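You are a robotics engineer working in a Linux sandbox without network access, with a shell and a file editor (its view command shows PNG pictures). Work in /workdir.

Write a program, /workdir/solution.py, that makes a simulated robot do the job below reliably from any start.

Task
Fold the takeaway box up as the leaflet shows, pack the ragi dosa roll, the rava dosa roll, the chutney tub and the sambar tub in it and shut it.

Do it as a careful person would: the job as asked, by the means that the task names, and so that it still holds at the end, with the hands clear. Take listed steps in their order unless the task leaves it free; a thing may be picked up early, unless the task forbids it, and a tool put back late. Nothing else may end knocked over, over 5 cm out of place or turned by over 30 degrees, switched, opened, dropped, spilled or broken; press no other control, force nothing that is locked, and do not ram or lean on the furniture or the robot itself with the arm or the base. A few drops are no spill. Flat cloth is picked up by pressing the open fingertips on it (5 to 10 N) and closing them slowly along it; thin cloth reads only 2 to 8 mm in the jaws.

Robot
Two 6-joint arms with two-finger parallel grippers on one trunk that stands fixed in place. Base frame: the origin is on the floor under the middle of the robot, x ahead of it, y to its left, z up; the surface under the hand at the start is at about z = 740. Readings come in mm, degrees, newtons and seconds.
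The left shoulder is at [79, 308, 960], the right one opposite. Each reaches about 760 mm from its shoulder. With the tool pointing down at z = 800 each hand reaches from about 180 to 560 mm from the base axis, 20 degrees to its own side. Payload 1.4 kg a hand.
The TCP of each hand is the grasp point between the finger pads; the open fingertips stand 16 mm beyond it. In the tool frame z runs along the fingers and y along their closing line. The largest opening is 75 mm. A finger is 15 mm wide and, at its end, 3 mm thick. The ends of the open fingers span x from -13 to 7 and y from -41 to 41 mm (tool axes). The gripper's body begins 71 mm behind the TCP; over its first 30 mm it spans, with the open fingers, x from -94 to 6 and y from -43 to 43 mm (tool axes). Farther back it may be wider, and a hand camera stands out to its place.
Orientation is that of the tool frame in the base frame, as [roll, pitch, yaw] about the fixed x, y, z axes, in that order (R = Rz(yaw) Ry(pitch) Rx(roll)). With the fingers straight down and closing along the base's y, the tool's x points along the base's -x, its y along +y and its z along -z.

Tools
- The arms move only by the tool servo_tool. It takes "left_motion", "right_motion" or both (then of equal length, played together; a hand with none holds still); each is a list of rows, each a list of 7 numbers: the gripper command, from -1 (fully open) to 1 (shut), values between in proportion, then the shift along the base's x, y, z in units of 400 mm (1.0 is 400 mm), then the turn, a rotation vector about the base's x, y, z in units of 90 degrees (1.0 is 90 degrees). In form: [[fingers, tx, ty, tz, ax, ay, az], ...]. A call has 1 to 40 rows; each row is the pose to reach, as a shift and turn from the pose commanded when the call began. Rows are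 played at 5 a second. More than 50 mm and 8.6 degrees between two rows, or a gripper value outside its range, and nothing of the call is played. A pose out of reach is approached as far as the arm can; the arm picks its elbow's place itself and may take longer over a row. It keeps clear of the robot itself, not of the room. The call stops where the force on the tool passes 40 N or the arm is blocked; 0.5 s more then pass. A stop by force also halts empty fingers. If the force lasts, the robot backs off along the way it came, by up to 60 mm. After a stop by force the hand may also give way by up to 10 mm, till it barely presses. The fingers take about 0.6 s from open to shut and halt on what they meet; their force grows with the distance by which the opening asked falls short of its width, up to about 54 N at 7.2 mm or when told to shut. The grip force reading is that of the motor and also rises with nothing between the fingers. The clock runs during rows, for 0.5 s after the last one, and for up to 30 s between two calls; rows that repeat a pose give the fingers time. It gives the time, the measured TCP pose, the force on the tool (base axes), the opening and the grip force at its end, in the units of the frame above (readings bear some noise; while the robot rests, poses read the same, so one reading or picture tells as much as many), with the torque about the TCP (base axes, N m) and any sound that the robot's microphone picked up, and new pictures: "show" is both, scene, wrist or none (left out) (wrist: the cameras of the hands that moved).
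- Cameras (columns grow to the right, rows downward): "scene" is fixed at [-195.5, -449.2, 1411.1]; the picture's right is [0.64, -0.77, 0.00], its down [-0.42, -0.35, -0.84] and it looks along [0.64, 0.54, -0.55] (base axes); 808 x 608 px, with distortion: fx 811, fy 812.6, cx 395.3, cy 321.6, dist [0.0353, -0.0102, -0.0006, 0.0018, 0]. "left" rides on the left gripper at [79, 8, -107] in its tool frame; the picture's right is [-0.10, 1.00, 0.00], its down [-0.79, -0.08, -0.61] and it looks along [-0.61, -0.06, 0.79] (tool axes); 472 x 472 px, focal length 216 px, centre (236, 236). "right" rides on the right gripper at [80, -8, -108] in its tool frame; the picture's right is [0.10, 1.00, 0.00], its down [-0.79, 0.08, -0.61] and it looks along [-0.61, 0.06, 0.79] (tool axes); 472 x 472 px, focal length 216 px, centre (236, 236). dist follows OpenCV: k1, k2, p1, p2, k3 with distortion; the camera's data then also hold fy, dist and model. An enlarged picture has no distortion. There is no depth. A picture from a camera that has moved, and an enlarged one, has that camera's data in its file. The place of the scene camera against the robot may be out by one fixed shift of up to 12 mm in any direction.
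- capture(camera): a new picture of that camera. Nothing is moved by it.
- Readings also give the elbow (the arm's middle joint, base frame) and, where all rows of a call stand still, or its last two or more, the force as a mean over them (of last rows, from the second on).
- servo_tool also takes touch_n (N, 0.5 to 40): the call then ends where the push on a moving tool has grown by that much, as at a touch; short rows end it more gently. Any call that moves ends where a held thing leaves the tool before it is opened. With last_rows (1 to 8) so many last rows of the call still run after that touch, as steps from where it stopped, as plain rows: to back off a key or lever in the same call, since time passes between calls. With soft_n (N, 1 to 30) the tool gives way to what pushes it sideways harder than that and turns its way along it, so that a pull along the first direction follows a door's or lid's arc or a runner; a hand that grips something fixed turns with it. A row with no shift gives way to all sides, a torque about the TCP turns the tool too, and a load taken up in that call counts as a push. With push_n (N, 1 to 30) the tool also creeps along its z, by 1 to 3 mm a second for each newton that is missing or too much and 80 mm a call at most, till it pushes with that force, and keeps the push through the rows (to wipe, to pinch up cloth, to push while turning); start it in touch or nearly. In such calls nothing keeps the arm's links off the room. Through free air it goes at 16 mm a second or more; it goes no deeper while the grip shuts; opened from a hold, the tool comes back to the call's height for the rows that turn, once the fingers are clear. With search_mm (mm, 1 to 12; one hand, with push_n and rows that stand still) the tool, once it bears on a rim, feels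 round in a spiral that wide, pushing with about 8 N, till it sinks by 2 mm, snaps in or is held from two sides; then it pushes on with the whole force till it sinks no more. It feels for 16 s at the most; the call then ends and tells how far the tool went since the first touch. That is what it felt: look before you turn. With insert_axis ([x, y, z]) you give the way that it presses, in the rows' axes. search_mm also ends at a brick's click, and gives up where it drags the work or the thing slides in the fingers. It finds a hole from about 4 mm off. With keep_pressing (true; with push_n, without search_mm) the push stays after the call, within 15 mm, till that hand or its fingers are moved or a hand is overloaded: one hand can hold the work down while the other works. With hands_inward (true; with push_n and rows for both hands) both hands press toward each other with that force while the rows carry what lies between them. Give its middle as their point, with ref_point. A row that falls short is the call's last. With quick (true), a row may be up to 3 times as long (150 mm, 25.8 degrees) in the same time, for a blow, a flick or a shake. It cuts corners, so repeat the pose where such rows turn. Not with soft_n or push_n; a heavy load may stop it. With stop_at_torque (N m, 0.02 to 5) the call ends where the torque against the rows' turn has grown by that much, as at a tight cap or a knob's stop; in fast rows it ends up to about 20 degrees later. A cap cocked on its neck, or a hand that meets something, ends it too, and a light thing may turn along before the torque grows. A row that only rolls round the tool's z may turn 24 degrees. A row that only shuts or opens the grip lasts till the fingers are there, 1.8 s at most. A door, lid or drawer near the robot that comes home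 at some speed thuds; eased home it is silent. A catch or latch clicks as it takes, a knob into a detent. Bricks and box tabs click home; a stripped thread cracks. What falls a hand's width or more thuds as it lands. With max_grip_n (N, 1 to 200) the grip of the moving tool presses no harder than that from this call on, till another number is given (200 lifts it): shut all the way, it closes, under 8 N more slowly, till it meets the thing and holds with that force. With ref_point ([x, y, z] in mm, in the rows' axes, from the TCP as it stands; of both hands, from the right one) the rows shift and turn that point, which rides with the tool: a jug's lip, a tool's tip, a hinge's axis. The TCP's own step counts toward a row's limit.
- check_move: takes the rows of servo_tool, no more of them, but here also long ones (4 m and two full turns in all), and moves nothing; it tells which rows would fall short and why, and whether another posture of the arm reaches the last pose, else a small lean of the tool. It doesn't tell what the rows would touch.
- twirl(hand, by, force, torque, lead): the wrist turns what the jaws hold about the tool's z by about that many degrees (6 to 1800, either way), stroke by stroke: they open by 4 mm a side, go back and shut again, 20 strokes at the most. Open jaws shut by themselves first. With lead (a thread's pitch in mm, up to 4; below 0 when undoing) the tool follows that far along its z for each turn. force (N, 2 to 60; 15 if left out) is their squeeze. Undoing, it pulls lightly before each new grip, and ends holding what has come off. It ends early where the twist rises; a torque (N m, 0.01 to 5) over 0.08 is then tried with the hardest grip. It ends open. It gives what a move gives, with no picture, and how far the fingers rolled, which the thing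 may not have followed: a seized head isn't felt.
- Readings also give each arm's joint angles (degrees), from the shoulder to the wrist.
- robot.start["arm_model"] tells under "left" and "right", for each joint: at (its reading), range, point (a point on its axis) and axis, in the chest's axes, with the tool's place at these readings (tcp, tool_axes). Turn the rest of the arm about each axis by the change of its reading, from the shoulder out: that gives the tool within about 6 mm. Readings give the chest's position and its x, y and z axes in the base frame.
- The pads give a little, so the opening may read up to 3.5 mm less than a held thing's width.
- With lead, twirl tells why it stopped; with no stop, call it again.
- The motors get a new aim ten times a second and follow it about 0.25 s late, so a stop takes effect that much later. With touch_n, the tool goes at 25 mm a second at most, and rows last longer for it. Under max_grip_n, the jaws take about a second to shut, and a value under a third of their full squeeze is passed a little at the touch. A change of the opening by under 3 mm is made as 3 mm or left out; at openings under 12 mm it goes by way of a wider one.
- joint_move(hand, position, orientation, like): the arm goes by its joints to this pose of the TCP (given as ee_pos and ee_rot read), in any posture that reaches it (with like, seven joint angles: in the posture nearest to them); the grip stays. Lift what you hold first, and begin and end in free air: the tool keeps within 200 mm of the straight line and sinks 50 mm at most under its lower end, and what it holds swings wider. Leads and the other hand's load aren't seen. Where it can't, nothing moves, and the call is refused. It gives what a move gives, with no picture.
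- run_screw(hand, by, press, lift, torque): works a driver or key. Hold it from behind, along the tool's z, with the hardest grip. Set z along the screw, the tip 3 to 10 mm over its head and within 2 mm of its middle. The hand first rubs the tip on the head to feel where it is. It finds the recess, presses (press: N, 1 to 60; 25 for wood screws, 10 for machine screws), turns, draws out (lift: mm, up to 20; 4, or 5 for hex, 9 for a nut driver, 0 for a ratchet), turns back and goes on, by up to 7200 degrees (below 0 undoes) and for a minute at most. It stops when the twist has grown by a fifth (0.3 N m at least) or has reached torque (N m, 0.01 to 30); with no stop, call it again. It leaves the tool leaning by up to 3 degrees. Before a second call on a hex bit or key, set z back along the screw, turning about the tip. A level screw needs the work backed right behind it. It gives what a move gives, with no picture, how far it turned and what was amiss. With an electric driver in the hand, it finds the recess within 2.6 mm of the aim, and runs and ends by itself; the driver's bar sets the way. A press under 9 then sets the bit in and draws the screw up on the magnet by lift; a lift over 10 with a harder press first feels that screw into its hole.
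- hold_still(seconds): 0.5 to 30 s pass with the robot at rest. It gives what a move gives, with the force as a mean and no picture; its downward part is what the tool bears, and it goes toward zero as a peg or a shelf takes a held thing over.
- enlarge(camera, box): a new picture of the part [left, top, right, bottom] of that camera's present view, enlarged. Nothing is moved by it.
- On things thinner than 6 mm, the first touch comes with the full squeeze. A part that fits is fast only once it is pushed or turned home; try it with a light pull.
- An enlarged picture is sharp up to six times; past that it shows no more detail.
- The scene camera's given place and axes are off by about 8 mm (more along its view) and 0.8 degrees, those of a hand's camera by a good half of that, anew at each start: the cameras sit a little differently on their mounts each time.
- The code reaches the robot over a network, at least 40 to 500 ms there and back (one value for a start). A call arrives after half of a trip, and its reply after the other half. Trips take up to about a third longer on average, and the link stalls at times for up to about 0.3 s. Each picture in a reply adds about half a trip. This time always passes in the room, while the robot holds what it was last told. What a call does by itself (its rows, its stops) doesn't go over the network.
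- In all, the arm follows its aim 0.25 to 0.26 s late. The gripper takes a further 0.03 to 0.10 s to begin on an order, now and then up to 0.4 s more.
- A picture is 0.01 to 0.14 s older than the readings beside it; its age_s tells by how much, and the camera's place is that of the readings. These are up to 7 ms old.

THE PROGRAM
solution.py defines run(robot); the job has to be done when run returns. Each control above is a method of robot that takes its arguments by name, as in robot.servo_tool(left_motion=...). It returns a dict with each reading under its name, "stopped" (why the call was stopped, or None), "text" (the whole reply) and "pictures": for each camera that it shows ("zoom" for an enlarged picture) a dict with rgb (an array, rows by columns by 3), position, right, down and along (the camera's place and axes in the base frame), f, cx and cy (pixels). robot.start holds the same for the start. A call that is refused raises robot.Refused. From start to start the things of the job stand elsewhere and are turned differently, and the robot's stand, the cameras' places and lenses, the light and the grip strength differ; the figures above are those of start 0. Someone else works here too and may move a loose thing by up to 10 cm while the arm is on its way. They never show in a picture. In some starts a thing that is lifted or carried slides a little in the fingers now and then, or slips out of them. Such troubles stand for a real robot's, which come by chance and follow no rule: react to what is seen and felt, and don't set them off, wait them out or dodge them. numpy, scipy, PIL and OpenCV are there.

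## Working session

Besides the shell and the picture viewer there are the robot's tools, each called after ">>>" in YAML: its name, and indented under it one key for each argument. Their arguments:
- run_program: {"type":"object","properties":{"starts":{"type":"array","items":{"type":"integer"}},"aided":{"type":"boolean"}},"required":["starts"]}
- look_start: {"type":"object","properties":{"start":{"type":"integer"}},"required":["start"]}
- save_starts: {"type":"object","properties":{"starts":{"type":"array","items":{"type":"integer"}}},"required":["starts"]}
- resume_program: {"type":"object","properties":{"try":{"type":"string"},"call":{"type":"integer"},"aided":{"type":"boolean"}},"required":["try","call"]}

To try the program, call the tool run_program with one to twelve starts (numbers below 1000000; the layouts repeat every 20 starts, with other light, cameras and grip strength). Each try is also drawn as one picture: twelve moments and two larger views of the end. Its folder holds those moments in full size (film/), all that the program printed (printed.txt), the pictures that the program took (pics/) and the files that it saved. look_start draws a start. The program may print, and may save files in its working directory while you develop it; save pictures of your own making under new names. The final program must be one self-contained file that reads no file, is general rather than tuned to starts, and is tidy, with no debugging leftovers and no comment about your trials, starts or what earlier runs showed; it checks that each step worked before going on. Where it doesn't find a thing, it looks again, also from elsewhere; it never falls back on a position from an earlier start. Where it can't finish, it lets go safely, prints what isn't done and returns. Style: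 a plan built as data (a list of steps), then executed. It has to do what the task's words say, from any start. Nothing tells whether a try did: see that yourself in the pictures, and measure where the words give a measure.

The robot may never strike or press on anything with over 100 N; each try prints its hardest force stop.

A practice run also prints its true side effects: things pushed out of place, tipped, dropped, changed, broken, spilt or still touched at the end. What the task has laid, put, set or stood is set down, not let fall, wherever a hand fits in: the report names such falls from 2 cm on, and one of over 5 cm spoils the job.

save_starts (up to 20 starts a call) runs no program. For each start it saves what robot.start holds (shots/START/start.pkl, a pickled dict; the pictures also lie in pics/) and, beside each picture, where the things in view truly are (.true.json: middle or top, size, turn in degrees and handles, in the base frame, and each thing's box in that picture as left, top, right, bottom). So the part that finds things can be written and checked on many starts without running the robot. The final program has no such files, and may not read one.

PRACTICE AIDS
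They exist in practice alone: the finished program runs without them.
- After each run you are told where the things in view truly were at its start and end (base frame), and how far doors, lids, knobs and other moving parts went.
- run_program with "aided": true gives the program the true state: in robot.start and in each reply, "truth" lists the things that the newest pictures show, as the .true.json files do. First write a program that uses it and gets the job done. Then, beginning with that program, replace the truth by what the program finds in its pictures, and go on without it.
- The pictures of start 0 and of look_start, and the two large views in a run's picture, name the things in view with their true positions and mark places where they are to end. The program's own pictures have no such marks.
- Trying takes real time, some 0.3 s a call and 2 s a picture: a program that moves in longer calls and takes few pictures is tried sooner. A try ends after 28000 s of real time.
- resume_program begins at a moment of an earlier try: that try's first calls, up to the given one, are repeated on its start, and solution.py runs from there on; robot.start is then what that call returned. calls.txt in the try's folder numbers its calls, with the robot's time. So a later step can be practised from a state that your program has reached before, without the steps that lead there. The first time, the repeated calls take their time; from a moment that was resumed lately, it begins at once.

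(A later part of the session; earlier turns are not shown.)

>>> run_program:
  starts: [160,163,171,174,175,179,161,162,166,168,177,173]
  aided: true

```text
start 160: the program ran to its end; ended at 1724 s after 778 calls; force stops 1, the hardest at 44 N; side effects: none; picture: runs/108_start160/film.png
truly, at the start (base frame, mm): takeaway box middle [418.0, 252.0, 741.0], turned 158.0 degrees; ragi dosa roll middle [458.0, -244.0, 756.0], turned 6.0 degrees; takeaway box inside top [417.0, 251.0, 743.0], turned 158.0 degrees; rava dosa roll middle [518.0, -239.0, 756.0], turned 3.0 degrees; chutney tub middle [290.0, 536.0, 754.0], turned 5.0 degrees; sambar tub middle [439.0, 529.0, 754.0], turned 143.0 degrees; takeaway box right side middle [308.0, 296.0, 741.0], turned to 0.0 degrees (shut 90.0, open 0.0); takeaway box right front ear middle [353.0, 410.0, 741.0], turned to -0.0 degrees (shut 90.0, open 0.0); takeaway box right back ear middle [263.0, 181.0, 741.0], turned to 0.0 degrees (shut 90.0, open 0.0); takeaway box front wall middle [463.0, 367.0, 741.0], turned to -0.0 degrees (shut 90.0, open 0.0); takeaway box wall top middle [474.0, 395.0, 741.0], turned to -0.0 degrees (shut 90.0, open 0.0); takeaway box inner wall middle [485.0, 422.0, 741.0], turned to -0.0 degrees (shut 90.0, open 0.0); steel dosa platter middle [488.0, -242.0, 744.0], turned 4.0 degrees; takeaway box back wall middle [373.0, 138.0, 741.0], turned to -0.0 degrees (shut 90.0, open 0.0); takeaway box left side middle [528.0, 209.0, 741.0], turned to 0.0 degrees (shut 90.0, open 0.0); takeaway box lid flap middle [288.0, -78.0, 741.0], turned to 0.0 degrees (shut 90.0, open 0.0)
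truly, at the end (base frame, mm): takeaway box middle [365.0, 10.0, 741.0], turned -89.0 degrees; steel dosa platter middle [488.0, -242.0, 744.0], turned 4.0 degrees; takeaway box left side middle [364.0, 101.0, 768.0], turned to 89.4 degrees (shut 90.0, open 0.0); takeaway box left lid wing middle [367.0, 97.0, 772.0], turned to 88.0 degrees (shut 90.0, open 0.0); takeaway box right side middle [367.0, -82.0, 768.0], turned to 89.8 degrees (shut 90.0, open 0.0); takeaway box right lid wing middle [370.0, -78.0, 772.0], turned to 88.1 degrees (shut 90.0, open 0.0); takeaway box wall top middle [272.0, 8.0, 795.0], turned to 86.2 degrees (shut 90.0, open 0.0); takeaway box lid middle [372.0, 10.0, 793.0], turned to 92.3 degrees (shut 90.0, open 0.0); takeaway box lid flap middle [280.0, 8.0, 770.0], turned to 87.6 degrees (shut 90.0, open 0.0); takeaway box inner wall middle [276.0, 8.0, 769.0], turned to 93.0 degrees (shut 90.0, open 0.0); takeaway box front wall middle [268.0, 8.0, 768.0], turned to 89.5 degrees (shut 90.0, open 0.0); leaflet middle [689.0, 220.0, 873.0], turned -101.0 degrees
truly, parts that move: takeaway box right side turns from 90 (shut) to 0 (open) degrees: 0 at the start, 0 to 160.6 on the way, 89.8 at the end; takeaway box right front ear turns from 90 (shut) to 0 (open) degrees: -0 at the start, -70.8 to 162.7 on the way, 89.6 at the end; takeaway box right back ear turns from 90 (shut) to 0 (open) degrees: 0 at the start, -76.3 to 162.7 on the way, 89.5 at the end; takeaway box front wall turns from 90 (shut) to 0 (open) degrees: -0 at the start, -0 to 90.5 on the way, 89.5 at the end; takeaway box wall top turns from 90 (shut) to 0 (open) degrees: -0 at the start, -0.1 to 97.5 on the way, 86.2 at the end; takeaway box inner wall turns from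 90 (shut) to 0 (open) degrees: -0 at the start, -0 to 108.2 on the way, 93 at the end; takeaway box back wall turns from 90 (shut) to 0 (open) degrees: -0 at the start, -3 to 90.5 on the way, 88.5 at the end; takeaway box left side turns from 90 (shut) to 0 (open) degrees: 0 at the start, 0 to 161.1 on the way, 89.4 at the end
right side: stopped in row 1 (left hand): the force on the tool passed its limit at 44 N (the readings are from after the stop); the commanded pose is now the measured one
189s rs 93 (93) | 299s ls 90 (91) | 364s rfe 90 (91) | 423s lbe 75 (75) | 482s lfe 7 (5) | 544s lfe 91 (92) | 603s lbe 88 (88) | 681s rbe 45 (45) | 756s rbe 64 (65) | 826s rbe 93 (91) | 977s fw 87 (90) | 1066s bw 45 (45) | 1152s rlw 78 (77) | 1237s llw 56 (54) | 1330s llw 75 (75) | 1391s lf 61 (62) | 1439s rdr -3 | 1487s rdr -4 | 1540s ct -2 | 1587s st -2 | 1658s l 98 (65) | 1724s l 89 (92) | The box is folded, packed and shut.

start 163: the program ran to its end; ended at 1375 s after 648 calls; force stops 0; side effects: none; picture: runs/108_start163/film.png
truly, at the start (base frame, mm): takeaway box middle [340.0, 75.0, 741.0], turned 151.0 degrees; ragi dosa roll middle [341.0, -335.0, 756.0], turned -50.0 degrees; takeaway box inside top [339.0, 74.0, 743.0], turned 151.0 degrees; rava dosa roll middle [378.0, -382.0, 756.0], turned -53.0 degrees; chutney tub middle [217.0, 432.0, 754.0], turned -82.0 degrees; sambar tub middle [522.0, 582.0, 754.0], turned 162.0 degrees; steel dosa platter middle [360.0, -358.0, 744.0], turned -52.0 degrees; takeaway box right front ear middle [297.0, 240.0, 741.0], turned to -0.0 degrees (shut 90.0, open 0.0); takeaway box right side middle [237.0, 133.0, 741.0], turned to 0.0 degrees (shut 90.0, open 0.0); takeaway box front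 wall middle [400.0, 182.0, 741.0], turned to -0.0 degrees (shut 90.0, open 0.0); takeaway box wall top middle [415.0, 208.0, 741.0], turned to -0.0 degrees (shut 90.0, open 0.0); takeaway box inner wall middle [429.0, 234.0, 741.0], turned to -0.0 degrees (shut 90.0, open 0.0); takeaway box right back ear middle [177.0, 26.0, 741.0], turned to 0.0 degrees (shut 90.0, open 0.0); takeaway box back wall middle [279.0, -32.0, 741.0], turned to -0.0 degrees (shut 90.0, open 0.0); takeaway box left lid wing middle [314.0, -191.0, 741.0], turned to 0.0 degrees (shut 90.0, open 0.0); takeaway box left front ear middle [503.0, 124.0, 741.0], turned to -0.0 degrees (shut 90.0, open 0.0)
truly, at the end (base frame, mm): steel dosa platter middle [360.0, -358.0, 744.0], turned -52.0 degrees; takeaway box left side middle [361.0, 100.0, 768.0], turned to 89.4 degrees (shut 90.0, open 0.0); takeaway box left lid wing middle [363.0, 96.0, 771.0], turned to 88.0 degrees (shut 90.0, open 0.0); takeaway box right side middle [359.0, -83.0, 768.0], turned to 89.8 degrees (shut 90.0, open 0.0); takeaway box right lid wing middle [361.0, -79.0, 771.0], turned to 88.1 degrees (shut 90.0, open 0.0); takeaway box wall top middle [267.0, 9.0, 795.0], turned to 89.7 degrees (shut 90.0, open 0.0); takeaway box lid middle [365.0, 8.0, 792.0], turned to 91.0 degrees (shut 90.0, open 0.0); takeaway box inner wall middle [270.0, 9.0, 768.0], turned to 89.6 degrees (shut 90.0, open 0.0); takeaway box lid flap middle [274.0, 9.0, 768.0], turned to 89.3 degrees (shut 90.0, open 0.0); takeaway box front wall middle [263.0, 9.0, 768.0], turned to 89.5 degrees (shut 90.0, open 0.0); takeaway box back wall middle [456.0, 7.0, 768.0], turned to 90.4 degrees (shut 90.0, open 0.0)
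truly, parts that move: takeaway box right front ear turns from 90 (shut) to 0 (open) degrees: -0 at the start, -75.8 to 163.2 on the way, 89.6 at the end; takeaway box right side turns from 90 (shut) to 0 (open) degrees: 0 at the start, 0 to 161.7 on the way, 89.8 at the end; takeaway box front wall turns from 90 (shut) to 0 (open) degrees: -0 at the start, -0 to 90.5 on the way, 89.5 at the end; takeaway box wall top turns from 90 (shut) to 0 (open) degrees: -0 at the start, -0 to 97.4 on the way, 89.7 at the end; takeaway box inner wall turns from 90 (shut) to 0 (open) degrees: -0 at the start, -0 to 111.4 on the way, 89.6 at the end; takeaway box right back ear turns from 90 (shut) to 0 (open) degrees: 0 at the start, -78.9 to 162.1 on the way, 90 at the end; takeaway box back wall turns from 90 (shut) to 0 (open) degrees: -0 at the start, -0.5 to 90.5 on the way, 90.4 at the end; takeaway box left lid wing turns from 90 (shut) to 0 (open) degrees: 0 at the start, -3.1 to 138.7 on the way, 88 at the end
136s ls 91 (90) | 234s rs 91 (91) | 294s rfe 89 (91) | 352s lbe 80 (78) | 410s lbe 94 (92) | 493s lfe 87 (90) | 545s rbe 39 (39) | 600s rbe 90 (90) | 723s fw 89 (90) | 788s bw 46 (45) | 876s llw 77 (76) | 968s rlw 78 (77) | 1029s lf 63 (63) | 1074s rdr -4 | 1120s rdr -1 | 1200s ct -2 | 1245s st -2 | 1312s l 96 (66) | 1375s l 90 (91) | The box is folded, packed and shut.

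start 171: the program ran to its end; ended at 1631 s after 766 calls; force stops 0; side effects: none; picture: runs/108_start171/film.png
truly, at the start (base frame, mm): takeaway box middle [310.0, 31.0, 741.0], turned 177.0 degrees; ragi dosa roll middle [320.0, -549.0, 756.0], turned 64.0 degrees; takeaway box inside top [310.0, 30.0, 743.0], turned 177.0 degrees; rava dosa roll middle [349.0, -496.0, 756.0], turned 61.0 degrees; chutney tub middle [353.0, 330.0, 754.0], turned -159.0 degrees; sambar tub middle [579.0, 346.0, 754.0], turned 154.0 degrees; steel dosa platter middle [334.0, -522.0, 744.0], turned 62.0 degrees; takeaway box front wall middle [316.0, 155.0, 741.0], turned to -0.0 degrees (shut 90.0, open 0.0); takeaway box wall top middle [317.0, 184.0, 741.0], turned to -0.0 degrees (shut 90.0, open 0.0); takeaway box inner wall middle [318.0, 214.0, 741.0], turned to -0.0 degrees (shut 90.0, open 0.0); takeaway box left side middle [428.0, 26.0, 741.0], turned to 0.0 degrees (shut 90.0, open 0.0); takeaway box left front ear middle [433.0, 148.0, 741.0], turned to -0.0 degrees (shut 90.0, open 0.0); takeaway box right side middle [192.0, 37.0, 741.0], turned to 0.0 degrees (shut 90.0, open 0.0); takeaway box right front ear middle [198.0, 159.0, 741.0], turned to -0.0 degrees (shut 90.0, open 0.0); takeaway box back wall middle [304.0, -92.0, 741.0], turned to -0.0 degrees (shut 90.0, open 0.0); takeaway box left back ear middle [422.0, -97.0, 741.0], turned to 0.0 degrees (shut 90.0, open 0.0)
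truly, at the end (base frame, mm): takeaway box middle [358.0, 1.0, 741.0], turned -88.0 degrees; steel dosa platter middle [334.0, -522.0, 744.0], turned 62.0 degrees; takeaway box right side middle [360.0, -90.0, 768.0], turned to 89.8 degrees (shut 90.0, open 0.0); takeaway box right lid wing middle [362.0, -86.0, 773.0], turned to 88.0 degrees (shut 90.0, open 0.0); takeaway box left side middle [355.0, 93.0, 768.0], turned to 89.9 degrees (shut 90.0, open 0.0); takeaway box left lid wing middle [357.0, 89.0, 773.0], turned to 88.1 degrees (shut 90.0, open 0.0); takeaway box wall top middle [264.0, -1.0, 794.0], turned to 93.5 degrees (shut 90.0, open 0.0); takeaway box lid middle [363.0, 2.0, 794.0], turned to 90.3 degrees (shut 90.0, open 0.0); takeaway box lid flap middle [272.0, -1.0, 772.0], turned to 89.9 degrees (shut 90.0, open 0.0); takeaway box inner wall middle [268.0, -1.0, 768.0], turned to 85.7 degrees (shut 90.0, open 0.0); takeaway box front wall middle [261.0, -1.0, 768.0], turned to 89.5 degrees (shut 90.0, open 0.0)
truly, parts that move: takeaway box front wall turns from 90 (shut) to 0 (open) degrees: -0 at the start, -0 to 90.5 on the way, 89.5 at the end; takeaway box wall top turns from 90 (shut) to 0 (open) degrees: -0 at the start, -0.1 to 98.1 on the way, 93.5 at the end; takeaway box inner wall turns from 90 (shut) to 0 (open) degrees: -0 at the start, -0 to 109.8 on the way, 85.7 at the end; takeaway box left side turns from 90 (shut) to 0 (open) degrees: 0 at the start, 0 to 161.1 on the way, 89.9 at the end; takeaway box left front ear turns from 90 (shut) to 0 (open) degrees: -0 at the start, -74.4 to 160.8 on the way, 89.6 at the end; takeaway box right side turns from 90 (shut) to 0 (open) degrees: 0 at the start, 0 to 160.5 on the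 way, 89.8 at the end; takeaway box right front ear turns from 90 (shut) to 0 (open) degrees: -0 at the start, -70.9 to 163 on the way, 89.6 at the end; takeaway box back wall turns from 90 (shut) to 0 (open) degrees: -0 at the start, -0.4 to 90.5 on the way, 89.9 at the end
170s ls 91 (91) | 272s rs 92 (90) | 332s lfe 86 (89) | 383s rfe 2 (5) | 441s rfe 91 (92) | 501s lbe 88 (87) | 570s rbe 33 (34) | 624s rbe 90 (90) | 747s fw 87 (90) | 827s bw 45 (45) | 912s rlw 51 (50) | 987s rlw 80 (80) | 1067s llw 56 (55) | 1158s llw 74 (74) | 1214s lf 57 (59) | 1320s lf 61 (61) | 1380s rdr -5 | 1424s rdr -3 | 1470s ct -3 | 1523s st -3 | 1569s l 96 (65) | 1631s l 89 (90) | The box is folded, packed and shut.

start 174: the program ran to its end; ended at 1730 s after 724 calls; force stops 0; side effects: none; picture: runs/108_start174/film.png
truly, at the start (base frame, mm): takeaway box middle [349.0, 88.0, 741.0], turned -173.0 degrees; ragi dosa roll middle [450.0, -393.0, 756.0], turned -126.0 degrees; takeaway box inside top [350.0, 87.0, 743.0], turned -173.0 degrees; rava dosa roll middle [413.0, -440.0, 756.0], turned -129.0 degrees; chutney tub middle [236.0, 367.0, 754.0], turned -177.0 degrees; sambar tub middle [341.0, 463.0, 754.0], turned -121.0 degrees; takeaway box front wall middle [333.0, 211.0, 741.0], turned to -0.0 degrees (shut 90.0, open 0.0); takeaway box wall top middle [329.0, 240.0, 741.0], turned to -0.0 degrees (shut 90.0, open 0.0); takeaway box inner wall middle [326.0, 269.0, 741.0], turned to -0.0 degrees (shut 90.0, open 0.0); takeaway box left front ear middle [450.0, 225.0, 741.0], turned to -0.0 degrees (shut 90.0, open 0.0); takeaway box back wall middle [365.0, -34.0, 741.0], turned to -0.0 degrees (shut 90.0, open 0.0); takeaway box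 left side middle [467.0, 104.0, 741.0], turned to 0.0 degrees (shut 90.0, open 0.0); takeaway box right back ear middle [248.0, -48.0, 741.0], turned to 0.0 degrees (shut 90.0, open 0.0); takeaway box lid middle [381.0, -151.0, 741.0], turned to 0.0 degrees (shut 90.0, open 0.0); takeaway box right lid wing middle [274.0, -168.0, 741.0], turned to 0.0 degrees (shut 90.0, open 0.0); takeaway box right front ear middle [216.0, 195.0, 741.0], turned to -0.0 degrees (shut 90.0, open 0.0)
truly, at the end (base frame, mm): takeaway box middle [363.0, 2.0, 741.0], turned -82.0 degrees; ragi dosa roll middle [371.0, -54.0, 755.0], turned -83.0 degrees; takeaway box inside top [365.0, 2.0, 743.0], turned -82.0 degrees; rava dosa roll middle [364.0, -9.0, 755.0], turned -81.0 degrees; chutney tub middle [175.0, 399.0, 754.0], turned 180.0 degrees; sambar tub middle [341.0, 463.0, 754.0], turned -121.0 degrees; steel dosa platter middle [431.0, -416.0, 744.0], turned -128.0 degrees; takeaway box left side middle [350.0, 93.0, 768.0], turned to 89.2 degrees (shut 90.0, open 0.0); takeaway box left lid wing middle [482.0, 113.0, 875.0], turned to 74.2 degrees (shut 90.0, open 0.0); takeaway box right side middle [376.0, -89.0, 768.0], turned to 89.6 degrees (shut 90.0, open 0.0); takeaway box left back ear middle [449.0, 78.0, 768.0], turned to 85.8 degrees (shut 90.0, open 0.0); takeaway box right lid wing middle [507.0, -69.0, 875.0], turned to 79.4 degrees (shut 90.0, open 0.0); takeaway box wall top middle [271.0, -11.0, 795.0], turned to 90.5 degrees (shut 90.0, open 0.0); takeaway box front wall middle [267.0, -12.0, 768.0], turned to 89.5 degrees (shut 90.0, open 0.0); takeaway box inner wall middle [274.0, -11.0, 768.0], turned to 88.7 degrees (shut 90.0, open 0.0); takeaway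 box right back ear middle [464.0, -46.0, 768.0], turned to 89.6 degrees (shut 90.0, open 0.0)
truly, parts that move: takeaway box front wall turns from 90 (shut) to 0 (open) degrees: -0 at the start, -0 to 90.5 on the way, 89.5 at the end; takeaway box wall top turns from 90 (shut) to 0 (open) degrees: -0 at the start, -0 to 97.8 on the way, 90.5 at the end; takeaway box inner wall turns from 90 (shut) to 0 (open) degrees: -0 at the start, -0 to 111.8 on the way, 88.7 at the end; takeaway box left front ear turns from 90 (shut) to 0 (open) degrees: -0 at the start, -78.8 to 159.4 on the way, 89.6 at the end; takeaway box back wall turns from 90 (shut) to 0 (open) degrees: -0 at the start, -0.4 to 90.5 on the way, 42.8 at the end; takeaway box left side turns from 90 (shut) to 0 (open) degrees: 0 at the start, 0 to 161.8 on the way, 89.2 at the end; takeaway box right back ear turns from 90 (shut) to 0 (open) degrees: 0 at the start, -78.9 to 162.8 on the way, 89.6 at the end; takeaway box lid turns from 90 (shut) to 0 (open) degrees: 0 at the start, -1.5 to 78 on the way, 36.6 at the end
146s ls 90 (91) | 252s rs 92 (91) | 314s rfe 91 (91) | 374s lbe 83 (83) | 444s rbe 32 (32) | 498s rbe 90 (90) | 561s lfe 87 (89) | 684s fw 87 (90) | 750s bw 44 (45) | 839s rlw 47 (46) | 915s rlw 80 (80) | 992s llw 38 (41) | 1071s llw 75 (74) | 1129s lf 57 (60) | 1186s lf 62 (62) | 1230s rdr -3 | 1274s rdr -3 | chutney tub: the chutney tub is not where it was
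1318s ct -44 | chutney tub: the chutney tub is not where it was
1423s ct -1000 | chutney tub: there is no place for the box where the hands can do this
1484s ct -1000 | chutney tub: there is no place for the box where the hands can do this
1544s ct -1000 | chutney tub: there is no place for the box where the hands can do this
1605s ct -1000 | chutney tub: there is no place for the box where the hands can do this
1667s ct -1000 | chutney tub: there is no place for the box where the hands can do this
1730s ct -1000 | Stopped, as it did not come out as it should. Not done: pack the chutney tub; pack the sambar tub; lower the lid, wings inside; shut the lid, flap inside

start 175: the program ran to its end; ended at 1490 s after 748 calls; force stops 0; side effects: none; picture: runs/108_start175/film.png
truly, at the start (base frame, mm): takeaway box middle [303.0, 106.0, 741.0], turned -169.0 degrees; ragi dosa roll middle [453.0, -520.0, 756.0], turned 41.0 degrees; takeaway box inside top [303.0, 104.0, 743.0], turned -169.0 degrees; rava dosa roll middle [500.0, -482.0, 756.0], turned 38.0 degrees; chutney tub middle [419.0, 357.0, 754.0], turned 10.0 degrees; sambar tub middle [637.0, 362.0, 754.0], turned -13.0 degrees; steel dosa platter middle [477.0, -501.0, 744.0], turned 39.0 degrees; takeaway box front wall middle [279.0, 227.0, 741.0], turned to -0.0 degrees (shut 90.0, open 0.0); takeaway box left side middle [419.0, 129.0, 741.0], turned to 0.0 degrees (shut 90.0, open 0.0); takeaway box right side middle [187.0, 83.0, 741.0], turned to 0.0 degrees (shut 90.0, open 0.0); takeaway box wall top middle [273.0, 256.0, 741.0], turned to -0.0 degrees (shut 90.0, open 0.0); takeaway box back wall middle [327.0, -15.0, 741.0], turned to -0.0 degrees (shut 90.0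, open 0.0); takeaway box left front ear middle [394.0, 249.0, 741.0], turned to -0.0 degrees (shut 90.0, open 0.0); takeaway box inner wall middle [267.0, 285.0, 741.0], turned to -0.0 degrees (shut 90.0, open 0.0); takeaway box right front ear middle [163.0, 203.0, 741.0], turned to -0.0 degrees (shut 90.0, open 0.0); takeaway box left back ear middle [443.0, 9.0, 741.0], turned to 0.0 degrees (shut 90.0, open 0.0)
truly, at the end (base frame, mm): takeaway box middle [353.0, 8.0, 741.0], turned -93.0 degrees; steel dosa platter middle [477.0, -501.0, 744.0], turned 39.0 degrees; takeaway box left side middle [359.0, 100.0, 768.0], turned to 89.4 degrees (shut 90.0, open 0.0); takeaway box left lid wing middle [361.0, 96.0, 771.0], turned to 88.0 degrees (shut 90.0, open 0.0); takeaway box right side middle [348.0, -83.0, 768.0], turned to 90.0 degrees (shut 90.0, open 0.0); takeaway box wall top middle [260.0, 14.0, 795.0], turned to 89.8 degrees (shut 90.0, open 0.0); takeaway box lid middle [359.0, 8.0, 792.0], turned to 91.7 degrees (shut 90.0, open 0.0); takeaway box inner wall middle [264.0, 14.0, 768.0], turned to 89.4 degrees (shut 90.0, open 0.0); takeaway box lid flap middle [267.0, 14.0, 768.0], turned to 88.4 degrees (shut 90.0, open 0.0); takeaway box front wall middle [257.0, 14.0, 768.0], turned to 89.5 degrees (shut 90.0, open 0.0); takeaway box back wall middle [450.0, 3.0, 768.0], turned to 89.7 degrees (shut 90.0, open 0.0)
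truly, parts that move: takeaway box front wall turns from 90 (shut) to 0 (open) degrees: -0 at the start, -0 to 90.5 on the way, 89.5 at the end; takeaway box left side turns from 90 (shut) to 0 (open) degrees: 0 at the start, 0 to 161.7 on the way, 89.4 at the end; takeaway box right side turns from 90 (shut) to 0 (open) degrees: 0 at the start, 0 to 161.9 on the way, 90 at the end; takeaway box wall top turns from 90 (shut) to 0 (open) degrees: -0 at the start, -0.1 to 98.2 on the way, 89.8 at the end; takeaway box back wall turns from 90 (shut) to 0 (open) degrees: -0 at the start, -0.5 to 90.5 on the way, 89.7 at the end; takeaway box left front ear turns from 90 (shut) to 0 (open) degrees: -0 at the start, -78.9 to 157.3 on the way, 89.6 at the end; takeaway box inner wall turns from 90 (shut) to 0 (open) degrees: -0 at the start, -0 to 110.1 on the way, 89.4 at the end; takeaway box right front ear turns from 90 (shut) to 0 (open) degrees: -0 at the start, -78.9 to 162.6 on the way, 89.6 at the end
159s rs 88 (88) | 259s ls 91 (91) | 332s lbe 88 (88) | 390s lfe 84 (87) | 438s rbe 27 (26) | 490s rbe 91 (90) | 539s rfe 20 (20) | 590s rfe 94 (90) | 717s fw 88 (90) | 793s bw 45 (45) | 874s llw 48 (45) | 946s llw 79 (79) | 1021s rlw 56 (54) | 1095s rlw 73 (72) | 1189s lf 61 (62) | 1239s rdr -6 | 1287s rdr -4 | 1330s ct -1 | 1369s st -3 | 1430s l 98 (66) | 1490s l 90 (92) | The box is folded, packed and shut.

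start 179: the program ran to its end; ended at 1279 s after 667 calls; force stops 0; side effects: none; picture: runs/108_start179/film.png
truly, at the start (base frame, mm): takeaway box middle [349.0, 138.0, 741.0], turned 173.0 degrees; ragi dosa roll middle [309.0, -444.0, 756.0], turned 100.0 degrees; takeaway box inside top [349.0, 136.0, 743.0], turned 173.0 degrees; rava dosa roll middle [301.0, -384.0, 756.0], turned 97.0 degrees; chutney tub middle [538.0, 378.0, 754.0], turned 66.0 degrees; sambar tub middle [231.0, 498.0, 754.0], turned -67.0 degrees; steel dosa platter middle [305.0, -414.0, 744.0], turned 98.0 degrees; takeaway box inner wall middle [372.0, 319.0, 741.0], turned to -0.0 degrees (shut 90.0, open 0.0); takeaway box lid flap middle [303.0, -214.0, 741.0], turned to 0.0 degrees (shut 90.0, open 0.0); takeaway box wall top middle [369.0, 290.0, 741.0], turned to -0.0 degrees (shut 90.0, open 0.0); takeaway box right front ear middle [248.0, 275.0, 741.0], turned to -0.0 degrees (shut 90.0, open 0.0); takeaway box front wall middle [365.0, 260.0, 741.0], turned to -0.0 degrees (shut 90.0, open 0.0); takeaway box left lid wing middle [424.0, -119.0, 741.0], turned to 0.0 degrees (shut 90.0, open 0.0); takeaway box left front ear middle [482.0, 244.0, 741.0], turned to -0.0 degrees (shut 90.0, open 0.0); takeaway box lid middle [318.0, -101.0, 741.0], turned to 0.0 degrees (shut 90.0, open 0.0)
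truly, at the end (base frame, mm): takeaway box inside top [347.0, -26.0, 743.0], turned -87.0 degrees; steel dosa platter middle [305.0, -414.0, 744.0], turned 98.0 degrees; takeaway box right side middle [351.0, -118.0, 768.0], turned to 89.4 degrees (shut 90.0, open 0.0); takeaway box right lid wing middle [352.0, -113.0, 771.0], turned to 88.0 degrees (shut 90.0, open 0.0); takeaway box left side middle [340.0, 66.0, 768.0], turned to 89.6 degrees (shut 90.0, open 0.0); takeaway box left lid wing middle [342.0, 62.0, 771.0], turned to 88.0 degrees (shut 90.0, open 0.0); takeaway box wall top middle [252.0, -31.0, 795.0], turned to 87.7 degrees (shut 90.0, open 0.0); takeaway box inner wall middle [256.0, -31.0, 769.0], turned to 91.5 degrees (shut 90.0, open 0.0); takeaway box front wall middle [249.0, -32.0, 768.0], turned to 89.5 degrees (shut 90.0, open 0.0); takeaway box lid flap middle [259.0, -31.0, 767.0], turned to 88.9 degrees (shut 90.0, open 0.0); takeaway box lid middle [350.0, -26.0, 792.0], turned to 91.4 degrees (shut 90.0, open 0.0); takeaway box back wall middle [442.0, -20.0, 768.0], turned to 90.4 degrees (shut 90.0, open 0.0)
truly, parts that move: takeaway box inner wall turns from 90 (shut) to 0 (open) degrees: -0 at the start, -0 to 109.9 on the way, 91.5 at the end; takeaway box lid flap turns from 90 (shut) to 0 (open) degrees: 0 at the start, -26.6 to 123.7 on the way, 88.9 at the end; takeaway box wall top turns from 90 (shut) to 0 (open) degrees: -0 at the start, -0 to 97.6 on the way, 87.7 at the end; takeaway box right front ear turns from 90 (shut) to 0 (open) degrees: -0 at the start, -73.8 to 160.8 on the way, 89.6 at the end; takeaway box front wall turns from 90 (shut) to 0 (open) degrees: -0 at the start, -0 to 90.5 on the way, 89.5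 at the end; takeaway box left lid wing turns from 90 (shut) to 0 (open) degrees: 0 at the start, -1.7 to 138.8 on the way, 88 at the end; takeaway box left front ear turns from 90 (shut) to 0 (open) degrees: -0 at the start, -70.4 to 160.1 on the way, 89.6 at the end; takeaway box lid turns from 90 (shut) to 0 (open) degrees: 0 at the start, -1.5 to 91.4 on the way, 91.4 at the end
156s ls 89 (89) | 235s rs 90 (90) | 293s lfe 87 (89) | 351s rfe 90 (89) | 407s lbe 87 (87) | 471s rbe 26 (26) | 523s rbe 91 (90) | 636s fw 88 (90) | 711s bw 39 (44) | 788s rlw 79 (78) | 864s llw 78 (78) | 918s lf 69 (69) | 957s rdr -5 | 997s rdr -1 | 1041s ct -5 | 1082s st -3 | 1146s l 90 (56) | lid: the left hand fell short
1219s l 54 (53) | 1279s l 90 (91) | The box is folded, packed and shut.

start 161: the program ran to its end; ended at 1680 s after 740 calls; force stops 0; side effects: none; picture: runs/108_start161/film.png
truly, at the start (base frame, mm): takeaway box middle [394.0, -75.0, 741.0], turned 168.0 degrees; ragi dosa roll middle [465.0, -486.0, 756.0], turned -59.0 degrees; takeaway box inside top [394.0, -77.0, 743.0], turned 168.0 degrees; rava dosa roll middle [494.0, -539.0, 756.0], turned -62.0 degrees; chutney tub middle [604.0, 433.0, 754.0], turned -16.0 degrees; sambar tub middle [348.0, 245.0, 754.0], turned -173.0 degrees; takeaway box right front ear middle [304.0, 69.0, 741.0], turned to -0.0 degrees (shut 90.0, open 0.0); takeaway box right back ear middle [253.0, -171.0, 741.0], turned to 0.0 degrees (shut 90.0, open 0.0); takeaway box right side middle [278.0, -51.0, 741.0], turned to 0.0 degrees (shut 90.0, open 0.0); takeaway box back wall middle [369.0, -196.0, 741.0], turned to -0.0 degrees (shut 90.0, open 0.0); takeaway box front wall middle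 [419.0, 46.0, 741.0], turned to -0.0 degrees (shut 90.0, open 0.0); takeaway box wall top middle [425.0, 75.0, 741.0], turned to -0.0 degrees (shut 90.0, open 0.0); takeaway box right lid wing middle [238.0, -292.0, 741.0], turned to 0.0 degrees (shut 90.0, open 0.0); takeaway box inner wall middle [431.0, 104.0, 741.0], turned to -0.0 degrees (shut 90.0, open 0.0); takeaway box lid middle [344.0, -311.0, 741.0], turned to 0.0 degrees (shut 90.0, open 0.0); takeaway box left back ear middle [484.0, -219.0, 741.0], turned to 0.0 degrees (shut 90.0, open 0.0)
truly, at the end (base frame, mm): takeaway box middle [366.0, -4.0, 741.0], turned -93.0 degrees; steel dosa platter middle [480.0, -512.0, 744.0], turned -61.0 degrees; takeaway box right side middle [361.0, -95.0, 768.0], turned to 90.7 degrees (shut 90.0, open 0.0); takeaway box left side middle [371.0, 87.0, 768.0], turned to 90.2 degrees (shut 90.0, open 0.0); takeaway box left lid wing middle [374.0, 83.0, 770.0], turned to 88.1 degrees (shut 90.0, open 0.0); takeaway box wall top middle [273.0, 1.0, 795.0], turned to 87.8 degrees (shut 90.0, open 0.0); takeaway box lid middle [371.0, -5.0, 791.0], turned to 92.2 degrees (shut 90.0, open 0.0); takeaway box inner wall middle [277.0, 1.0, 769.0], turned to 91.4 degrees (shut 90.0, open 0.0); takeaway box lid flap middle [280.0, 1.0, 766.0], turned to 88.0 degrees (shut 90.0, open 0.0); takeaway box front wall middle [269.0, 1.0, 768.0], turned to 89.5 degrees (shut 90.0, open 0.0); takeaway box back wall middle [463.0, -10.0, 768.0], turned to 89.9 degrees (shut 90.0, open 0.0)
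truly, parts that move: takeaway box right front ear turns from 90 (shut) to 0 (open) degrees: -0 at the start, -76.3 to 162.1 on the way, 89.6 at the end; takeaway box right back ear turns from 90 (shut) to 0 (open) degrees: 0 at the start, -78.3 to 162.2 on the way, 89.6 at the end; takeaway box right side turns from 90 (shut) to 0 (open) degrees: 0 at the start, 0 to 161.1 on the way, 90.7 at the end; takeaway box back wall turns from 90 (shut) to 0 (open) degrees: -0 at the start, -0.4 to 90.5 on the way, 89.9 at the end; takeaway box front wall turns from 90 (shut) to 0 (open) degrees: -0 at the start, -0 to 90.5 on the way, 89.5 at the end; takeaway box wall top turns from 90 (shut) to 0 (open) degrees: -0 at the start, -0 to 97.6 on the way, 87.8 at the end; takeaway box right lid wing turns from 90 (shut) to 0 (open) degrees: 0 at the start, -2.2 to 135.3 on the way, 88.2 at the end; takeaway box inner wall turns from 90 (shut) to 0 (open) degrees: -0 at the start, -0 to 109.1 on the way, 91.4 at the end
144s ls 91 (90) | 244s rs 92 (91) | 305s lbe 84 (83) | 364s rfe 90 (90) | 433s rbe 10 (10) | 490s rbe 92 (92) | 550s lfe 88 (88) | 671s fw 88 (90) | 753s bw 45 (46) | 833s rlw 41 (39) | 896s llw 46 (46) | 971s rlw 76 (75) | 1072s llw 77 (70) | 1184s lf 57 (57) | 1335s lf 65 (63) | 1425s rdr -7 | 1473s rdr -1 | 1526s ct -5 | 1569s st -1 | 1617s l 95 (66) | 1680s l 90 (92) | The box is folded, packed and shut.

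start 162: the program ran to its end; ended at 1738 s after 811 calls; force stops 2, the hardest at 40 N; side effects: none; picture: runs/108_start162/film.png
truly, at the start (base frame, mm): takeaway box middle [365.0, -91.0, 741.0], turned 154.0 degrees; ragi dosa roll middle [380.0, -554.0, 756.0], turned 34.0 degrees; takeaway box inside top [364.0, -93.0, 743.0], turned 154.0 degrees; rava dosa roll middle [431.0, -522.0, 756.0], turned 31.0 degrees; chutney tub middle [482.0, 344.0, 754.0], turned -144.0 degrees; sambar tub middle [394.0, 253.0, 754.0], turned -94.0 degrees; takeaway box back wall middle [312.0, -202.0, 741.0], turned to -0.0 degrees (shut 90.0, open 0.0); takeaway box left back ear middle [419.0, -253.0, 741.0], turned to 0.0 degrees (shut 90.0, open 0.0); takeaway box lid middle [261.0, -309.0, 741.0], turned to 0.0 degrees (shut 90.0, open 0.0); takeaway box left lid wing middle [357.0, -359.0, 741.0], turned to 0.0 degrees (shut 90.0, open 0.0); takeaway box right back ear middle [206.0, -151.0, 741.0], turned to 0.0 degrees (shut 90.0, open 0.0); takeaway box left side middle [472.0, -142.0, 741.0], turned to 0.0 degrees (shut 90.0, open 0.0); takeaway box right lid wing middle [162.0, -265.0, 741.0], turned to 0.0 degrees (shut 90.0, open 0.0); takeaway box lid flap middle [212.0, -411.0, 741.0], turned to 0.0 degrees (shut 90.0, open 0.0); takeaway box right side middle [258.0, -40.0, 741.0], turned to 0.0 degrees (shut 90.0, open 0.0); takeaway box front wall middle [418.0, 20.0, 741.0], turned to -0.0 degrees (shut 90.0, open 0.0)
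truly, at the end (base frame, mm): takeaway box middle [347.0, 13.0, 741.0], turned -90.0 degrees; steel dosa platter middle [406.0, -538.0, 744.0], turned 32.0 degrees; takeaway box left side middle [347.0, 104.0, 768.0], turned to 90.5 degrees (shut 90.0, open 0.0); takeaway box left lid wing middle [349.0, 101.0, 772.0], turned to 88.2 degrees (shut 90.0, open 0.0); takeaway box right side middle [348.0, -78.0, 768.0], turned to 89.8 degrees (shut 90.0, open 0.0); takeaway box right lid wing middle [349.0, -75.0, 772.0], turned to 88.0 degrees (shut 90.0, open 0.0); takeaway box wall top middle [254.0, 13.0, 794.0], turned to 93.4 degrees (shut 90.0, open 0.0); takeaway box lid middle [352.0, 13.0, 793.0], turned to 90.3 degrees (shut 90.0, open 0.0); takeaway box lid flap middle [261.0, 13.0, 770.0], turned to 90.0 degrees (shut 90.0, open 0.0); takeaway box inner wall middle [258.0, 13.0, 768.0], turned to 85.8 degrees (shut 90.0, open 0.0); takeaway box front wall middle [251.0, 13.0, 768.0], turned to 89.5 degrees (shut 90.0, open 0.0)
truly, parts that move: takeaway box back wall turns from 90 (shut) to 0 (open) degrees: -0 at the start, -2.9 to 90.5 on the way, 90.4 at the end; takeaway box left back ear turns from 90 (shut) to 0 (open) degrees: 0 at the start, -78.9 to 158.2 on the way, 90 at the end; takeaway box lid turns from 90 (shut) to 0 (open) degrees: 0 at the start, -1.5 to 90.3 on the way, 90.3 at the end; takeaway box left lid wing turns from 90 (shut) to 0 (open) degrees: 0 at the start, -2.5 to 130.8 on the way, 88.2 at the end; takeaway box right back ear turns from 90 (shut) to 0 (open) degrees: 0 at the start, -78.9 to 162.6 on the way, 90 at the end; takeaway box left side turns from 90 (shut) to 0 (open) degrees: 0 at the start, 0 to 161.6 on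 the way, 90.5 at the end; takeaway box right lid wing turns from 90 (shut) to 0 (open) degrees: 0 at the start, 0 to 137.3 on the way, 88 at the end; takeaway box lid flap turns from 90 (shut) to 0 (open) degrees: 0 at the start, -24.6 to 131.8 on the way, 90 at the end
right side: stopped in row 3 (right hand): the force on the tool passed its limit at 40 N (the readings are from after the stop); the commanded pose is now the measured one
168s rs -0 (1) | 253s rs 90 (90) | 364s ls 91 (90) | 442s lfe 85 (88) | 505s lbe 90 (88) | 558s rbe 24 (25) | 612s rbe 89 (90) | 665s rfe 22 (22) | 721s rfe 88 (90) | 861s fw 88 (90) | 943s bw 43 (45) | 1030s llw 47 (45) | 1091s rlw 58 (55) | 1165s rlw 78 (77) | 1271s llw 73 (73) | 1327s lf 59 (62) | 1430s lf 60 (62) | 1477s rdr -5 | 1521s rdr -3 | 1567s ct -2 | 1613s st -3 | 1675s l 96 (66) | 1738s l 90 (90) | The box is folded, packed and shut.

start 166: the program ran to its end; ended at 1614 s after 801 calls; force stops 0; side effects: none; picture: runs/108_start166/film.png
truly, at the start (base frame, mm): takeaway box middle [321.0, 159.0, 741.0], turned 171.0 degrees; ragi dosa roll middle [362.0, -323.0, 756.0], turned 116.0 degrees; takeaway box inside top [321.0, 158.0, 743.0], turned 171.0 degrees; rava dosa roll middle [337.0, -268.0, 756.0], turned 113.0 degrees; chutney tub middle [481.0, 442.0, 754.0], turned -121.0 degrees; sambar tub middle [400.0, 592.0, 754.0], turned -62.0 degrees; takeaway box right front ear middle [223.0, 298.0, 741.0], turned to -0.0 degrees (shut 90.0, open 0.0); takeaway box front wall middle [340.0, 281.0, 741.0], turned to -0.0 degrees (shut 90.0, open 0.0); takeaway box wall top middle [345.0, 311.0, 741.0], turned to -0.0 degrees (shut 90.0, open 0.0); takeaway box inner wall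 middle [349.0, 340.0, 741.0], turned to -0.0 degrees (shut 90.0, open 0.0); steel dosa platter middle [350.0, -296.0, 744.0], turned 114.0 degrees; takeaway box right side middle [205.0, 177.0, 741.0], turned to -0.0 degrees (shut 90.0, open 0.0); takeaway box left front ear middle [457.0, 263.0, 741.0], turned to -0.0 degrees (shut 90.0, open 0.0); takeaway box lid flap middle [268.0, -191.0, 741.0], turned to 0.0 degrees (shut 90.0, open 0.0); takeaway box left side middle [438.0, 141.0, 741.0], turned to 0.0 degrees (shut 90.0, open 0.0); takeaway box right back ear middle [186.0, 56.0, 741.0], turned to 0.0 degrees (shut 90.0, open 0.0)
truly, at the end (base frame, mm): takeaway box middle [362.0, 6.0, 741.0], turned -90.0 degrees; steel dosa platter middle [352.0, -298.0, 744.0], turned 112.0 degrees; takeaway box left side middle [362.0, 98.0, 768.0], turned to 89.3 degrees (shut 90.0, open 0.0); takeaway box left lid wing middle [364.0, 94.0, 772.0], turned to 88.0 degrees (shut 90.0, open 0.0); takeaway box right side middle [363.0, -86.0, 768.0], turned to 89.3 degrees (shut 90.0, open 0.0); takeaway box right lid wing middle [365.0, -82.0, 772.0], turned to 88.0 degrees (shut 90.0, open 0.0); takeaway box wall top middle [269.0, 5.0, 795.0], turned to 86.9 degrees (shut 90.0, open 0.0); takeaway box lid middle [367.0, 6.0, 793.0], turned to 91.2 degrees (shut 90.0, open 0.0); takeaway box lid flap middle [276.0, 5.0, 769.0], turned to 88.9 degrees (shut 90.0, open 0.0); takeaway box inner wall middle [272.0, 5.0, 769.0], turned to 92.3 degrees (shut 90.0, open 0.0); takeaway box front wall middle [265.0, 5.0, 768.0], turned to 89.5 degrees (shut 90.0, open 0.0); leaflet middle [685.0, 240.0, 873.0], turned -75.0 degrees
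truly, parts that move: takeaway box right front ear turns from 90 (shut) to 0 (open) degrees: -0 at the start, -73.1 to 163.1 on the way, 89.6 at the end; takeaway box front wall turns from 90 (shut) to 0 (open) degrees: -0 at the start, -0 to 90.5 on the way, 89.5 at the end; takeaway box wall top turns from 90 (shut) to 0 (open) degrees: -0 at the start, -0 to 98 on the way, 86.9 at the end; takeaway box inner wall turns from 90 (shut) to 0 (open) degrees: -0 at the start, -0 to 108.7 on the way, 92.3 at the end; takeaway box right side turns from 90 (shut) to 0 (open) degrees: -0 at the start, -0 to 160.9 on the way, 89.3 at the end; takeaway box left front ear turns from 90 (shut) to 0 (open) degrees: -0 at the start, -78.9 to 158 on the way, 89.6 at the end; takeaway box lid flap turns from 90 (shut) to 0 (open) degrees: 0 at the start, -27.4 to 114 on the way, 88.9 at the end; takeaway box left side turns from 90 (shut) to 0 (open) degrees: 0 at the start, 0 to 161.7 on the way, 89.3 at the end
128s ls 89 (90) | right side: the finger slipped off the wall's edge
227s rs 6 (3) | 306s rs 89 (89) | 365s rfe 88 (90) | 419s lbe 75 (75) | 474s lbe 87 (86) | 551s lfe 8 (5) | 608s lfe 89 (89) | 687s rbe 46 (46) | 734s rbe 60 (60) | 815s rbe 90 (90) | 955s fw 88 (90) | 1017s bw 44 (45) | 1096s rlw 76 (75) | 1187s llw 77 (77) | 1242s lf 60 (60) | 1327s lf 65 (64) | 1366s rdr -5 | 1405s rdr -2 | 1448s ct -2 | 1490s st -1 | 1552s l 100 (66) | 1614s l 89 (91) | The box is folded, packed and shut.

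start 168: the program ran to its end; ended at 1544 s after 783 calls; force stops 0; side effects: parcel roll broken; picture: runs/108_start168/film.png
truly, at the start (base frame, mm): takeaway box middle [393.0, 65.0, 741.0], turned 16.0 degrees; ragi dosa roll middle [433.0, -387.0, 756.0], turned 12.0 degrees; takeaway box inside top [393.0, 67.0, 743.0], turned 16.0 degrees; rava dosa roll middle [493.0, -377.0, 756.0], turned 9.0 degrees; chutney tub middle [345.0, 513.0, 754.0], turned -39.0 degrees; sambar tub middle [551.0, 340.0, 754.0], turned -77.0 degrees; takeaway box left front ear middle [314.0, -85.0, 741.0], turned to -0.0 degrees (shut 90.0, open 0.0); takeaway box lid flap middle [294.0, 406.0, 741.0], turned to 0.0 degrees (shut 90.0, open 0.0); takeaway box wall top middle [436.0, -82.0, 741.0], turned to -0.0 degrees (shut 90.0, open 0.0); takeaway box inner wall middle [445.0, -110.0, 741.0], turned to -0.0 degrees (shut 90.0, open 0.0); takeaway box front wall middle [428.0, -53.0, 741.0], turned to -0.0 degrees (shut 90.0, open 0.0); takeaway box left side middle [280.0, 32.0, 741.0], turned to 0.0 degrees (shut 90.0, open 0.0); takeaway box right lid wing middle [428.0, 331.0, 741.0], turned to 0.0 degrees (shut 90.0, open 0.0); takeaway box lid middle [326.0, 297.0, 741.0], turned to 0.0 degrees (shut 90.0, open 0.0); takeaway box right front ear middle [541.0, -19.0, 741.0], turned to -0.0 degrees (shut 90.0, open 0.0); takeaway box left lid wing middle [221.0, 270.0, 741.0], turned to 0.0 degrees (shut 90.0, open 0.0)
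truly, at the end (base frame, mm): takeaway box middle [351.0, -4.0, 741.0], turned -91.0 degrees; steel dosa platter middle [463.0, -382.0, 744.0], turned 10.0 degrees; takeaway box left side middle [353.0, 88.0, 768.0], turned to 89.3 degrees (shut 90.0, open 0.0); takeaway box right side middle [350.0, -96.0, 768.0], turned to 89.9 degrees (shut 90.0, open 0.0); takeaway box left lid wing middle [354.0, 84.0, 773.0], turned to 88.0 degrees (shut 90.0, open 0.0); takeaway box right lid wing middle [351.0, -92.0, 773.0], turned to 88.1 degrees (shut 90.0, open 0.0); takeaway box wall top middle [258.0, -2.0, 795.0], turned to 88.1 degrees (shut 90.0, open 0.0); takeaway box lid middle [356.0, -4.0, 794.0], turned to 90.4 degrees (shut 90.0, open 0.0); takeaway box lid flap middle [265.0, -2.0, 771.0], turned to 89.8 degrees (shut 90.0, open 0.0); takeaway box inner wall middle [262.0, -2.0, 769.0], turned to 91.1 degrees (shut 90.0, open 0.0); takeaway box front wall middle [254.0, -2.0, 768.0], turned to 89.5 degrees (shut 90.0, open 0.0); takeaway box back wall middle [448.0, -6.0, 768.0], turned to 90.1 degrees (shut 90.0, open 0.0)
truly, parts that move: takeaway box left front ear turns from 90 (shut) to 0 (open) degrees: -0 at the start, -70.8 to 162.3 on the way, 89.6 at the end; takeaway box lid flap turns from 90 (shut) to 0 (open) degrees: 0 at the start, -26.9 to 123.7 on the way, 89.8 at the end; takeaway box wall top turns from 90 (shut) to 0 (open) degrees: -0 at the start, -0.1 to 97.4 on the way, 88.1 at the end; takeaway box inner wall turns from 90 (shut) to 0 (open) degrees: -0 at the start, -0 to 107.6 on the way, 91.1 at the end; takeaway box front wall turns from 90 (shut) to 0 (open) degrees: -0 at the start, -0 to 90.5 on the way, 89.5 at the end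; takeaway box left side turns from 90 (shut) to 0 (open) degrees: 0 at the start, 0 to 160.9 on the way, 89.3 at the end; takeaway box right lid wing turns from 90 (shut) to 0 (open) degrees: 0 at the start, 0 to 140.5 on the way, 88.1 at the end; takeaway box lid turns from 90 (shut) to 0 (open) degrees: 0 at the start, -1.5 to 90.4 on the way, 90.4 at the end
148s ls 90 (89) | 241s rs 89 (88) | 311s rbe 87 (86) | 368s rfe 85 (88) | 416s lfe 20 (18) | 467s lfe 91 (89) | 514s lbe 33 (33) | 564s lbe 90 (89) | 684s fw 88 (90) | 757s bw 45 (45) | 832s rlw 44 (44) | 900s rlw 78 (77) | 972s llw 43 (42) | 1042s llw 76 (76) | 1094s lf 57 (59) | 1187s lf 64 (63) | 1244s rdr -3 | 1331s rdr -5 | 1402s ct -2 | 1444s st -2 | 1487s l 98 (66) | 1544s l 89 (90) | The box is folded, packed and shut.

start 177: the program ran to its end; ended at 1711 s after 767 calls; force stops 0; side effects: none; picture: runs/108_start177/film.png
truly, at the start (base frame, mm): takeaway box middle [338.0, -127.0, 741.0], turned 20.0 degrees; ragi dosa roll middle [330.0, -481.0, 756.0], turned -19.0 degrees; takeaway box inside top [337.0, -126.0, 743.0], turned 20.0 degrees; rava dosa roll middle [386.0, -502.0, 756.0], turned -22.0 degrees; chutney tub middle [357.0, 353.0, 754.0], turned 21.0 degrees; sambar tub middle [540.0, 306.0, 754.0], turned 11.0 degrees; steel dosa platter middle [358.0, -492.0, 744.0], turned -21.0 degrees; takeaway box left front ear middle [267.0, -282.0, 741.0], turned to -0.0 degrees (shut 90.0, open 0.0); takeaway box lid flap middle [219.0, 207.0, 741.0], turned to 0.0 degrees (shut 90.0, open 0.0); takeaway box right lid wing middle [357.0, 139.0, 741.0], turned to 0.0 degrees (shut 90.0, open 0.0); takeaway box inner wall middle [399.0, -299.0, 741.0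], turned to -0.0 degrees (shut 90.0, open 0.0); takeaway box wall top middle [389.0, -272.0, 741.0], turned to -0.0 degrees (shut 90.0, open 0.0); takeaway box front wall middle [379.0, -244.0, 741.0], turned to -0.0 degrees (shut 90.0, open 0.0); takeaway box lid middle [257.0, 100.0, 741.0], turned to 0.0 degrees (shut 90.0, open 0.0); takeaway box left side middle [226.0, -167.0, 741.0], turned to 0.0 degrees (shut 90.0, open 0.0)
truly, at the end (base frame, mm): steel dosa platter middle [358.0, -492.0, 744.0], turned -21.0 degrees; takeaway box right side middle [365.0, -96.0, 768.0], turned to 90.4 degrees (shut 90.0, open 0.0); takeaway box right lid wing middle [367.0, -93.0, 773.0], turned to 88.1 degrees (shut 90.0, open 0.0); takeaway box left side middle [377.0, 86.0, 768.0], turned to 89.3 degrees (shut 90.0, open 0.0); takeaway box left lid wing middle [378.0, 82.0, 773.0], turned to 88.0 degrees (shut 90.0, open 0.0); takeaway box wall top middle [277.0, 1.0, 795.0], turned to 86.0 degrees (shut 90.0, open 0.0); takeaway box lid flap middle [285.0, 0.0, 770.0], turned to 89.7 degrees (shut 90.0, open 0.0); takeaway box inner wall middle [281.0, 1.0, 769.0], turned to 93.2 degrees (shut 90.0, open 0.0); takeaway box front wall middle [274.0, 1.0, 768.0], turned to 89.5 degrees (shut 90.0, open 0.0); takeaway box lid middle [376.0, -5.0, 794.0], turned to 90.5 degrees (shut 90.0, open 0.0)
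truly, parts that move: takeaway box left front ear turns from 90 (shut) to 0 (open) degrees: -0 at the start, -74.8 to 162.8 on the way, 89.6 at the end; takeaway box lid flap turns from 90 (shut) to 0 (open) degrees: 0 at the start, -17.7 to 128.4 on the way, 89.7 at the end; takeaway box right lid wing turns from 90 (shut) to 0 (open) degrees: 0 at the start, 0 to 126.6 on the way, 88.1 at the end; takeaway box inner wall turns from 90 (shut) to 0 (open) degrees: -0 at the start, -0 to 110.3 on the way, 93.2 at the end; takeaway box wall top turns from 90 (shut) to 0 (open) degrees: -0 at the start, -0.1 to 97.9 on the way, 86 at the end; takeaway box front wall turns from 90 (shut) to 0 (open) degrees: -0 at the start, -0 to 90.5 on the way, 89.5 at the end; takeaway box lid turns from 90 (shut) to 0 (open) degrees: 0 at the start, -1.4 to 90.5 on the way, 90.5 at the end; takeaway box left side turns from 90 (shut) to 0 (open) degrees: 0 at the start, 0 to 161.3 on the way, 89.3 at the end
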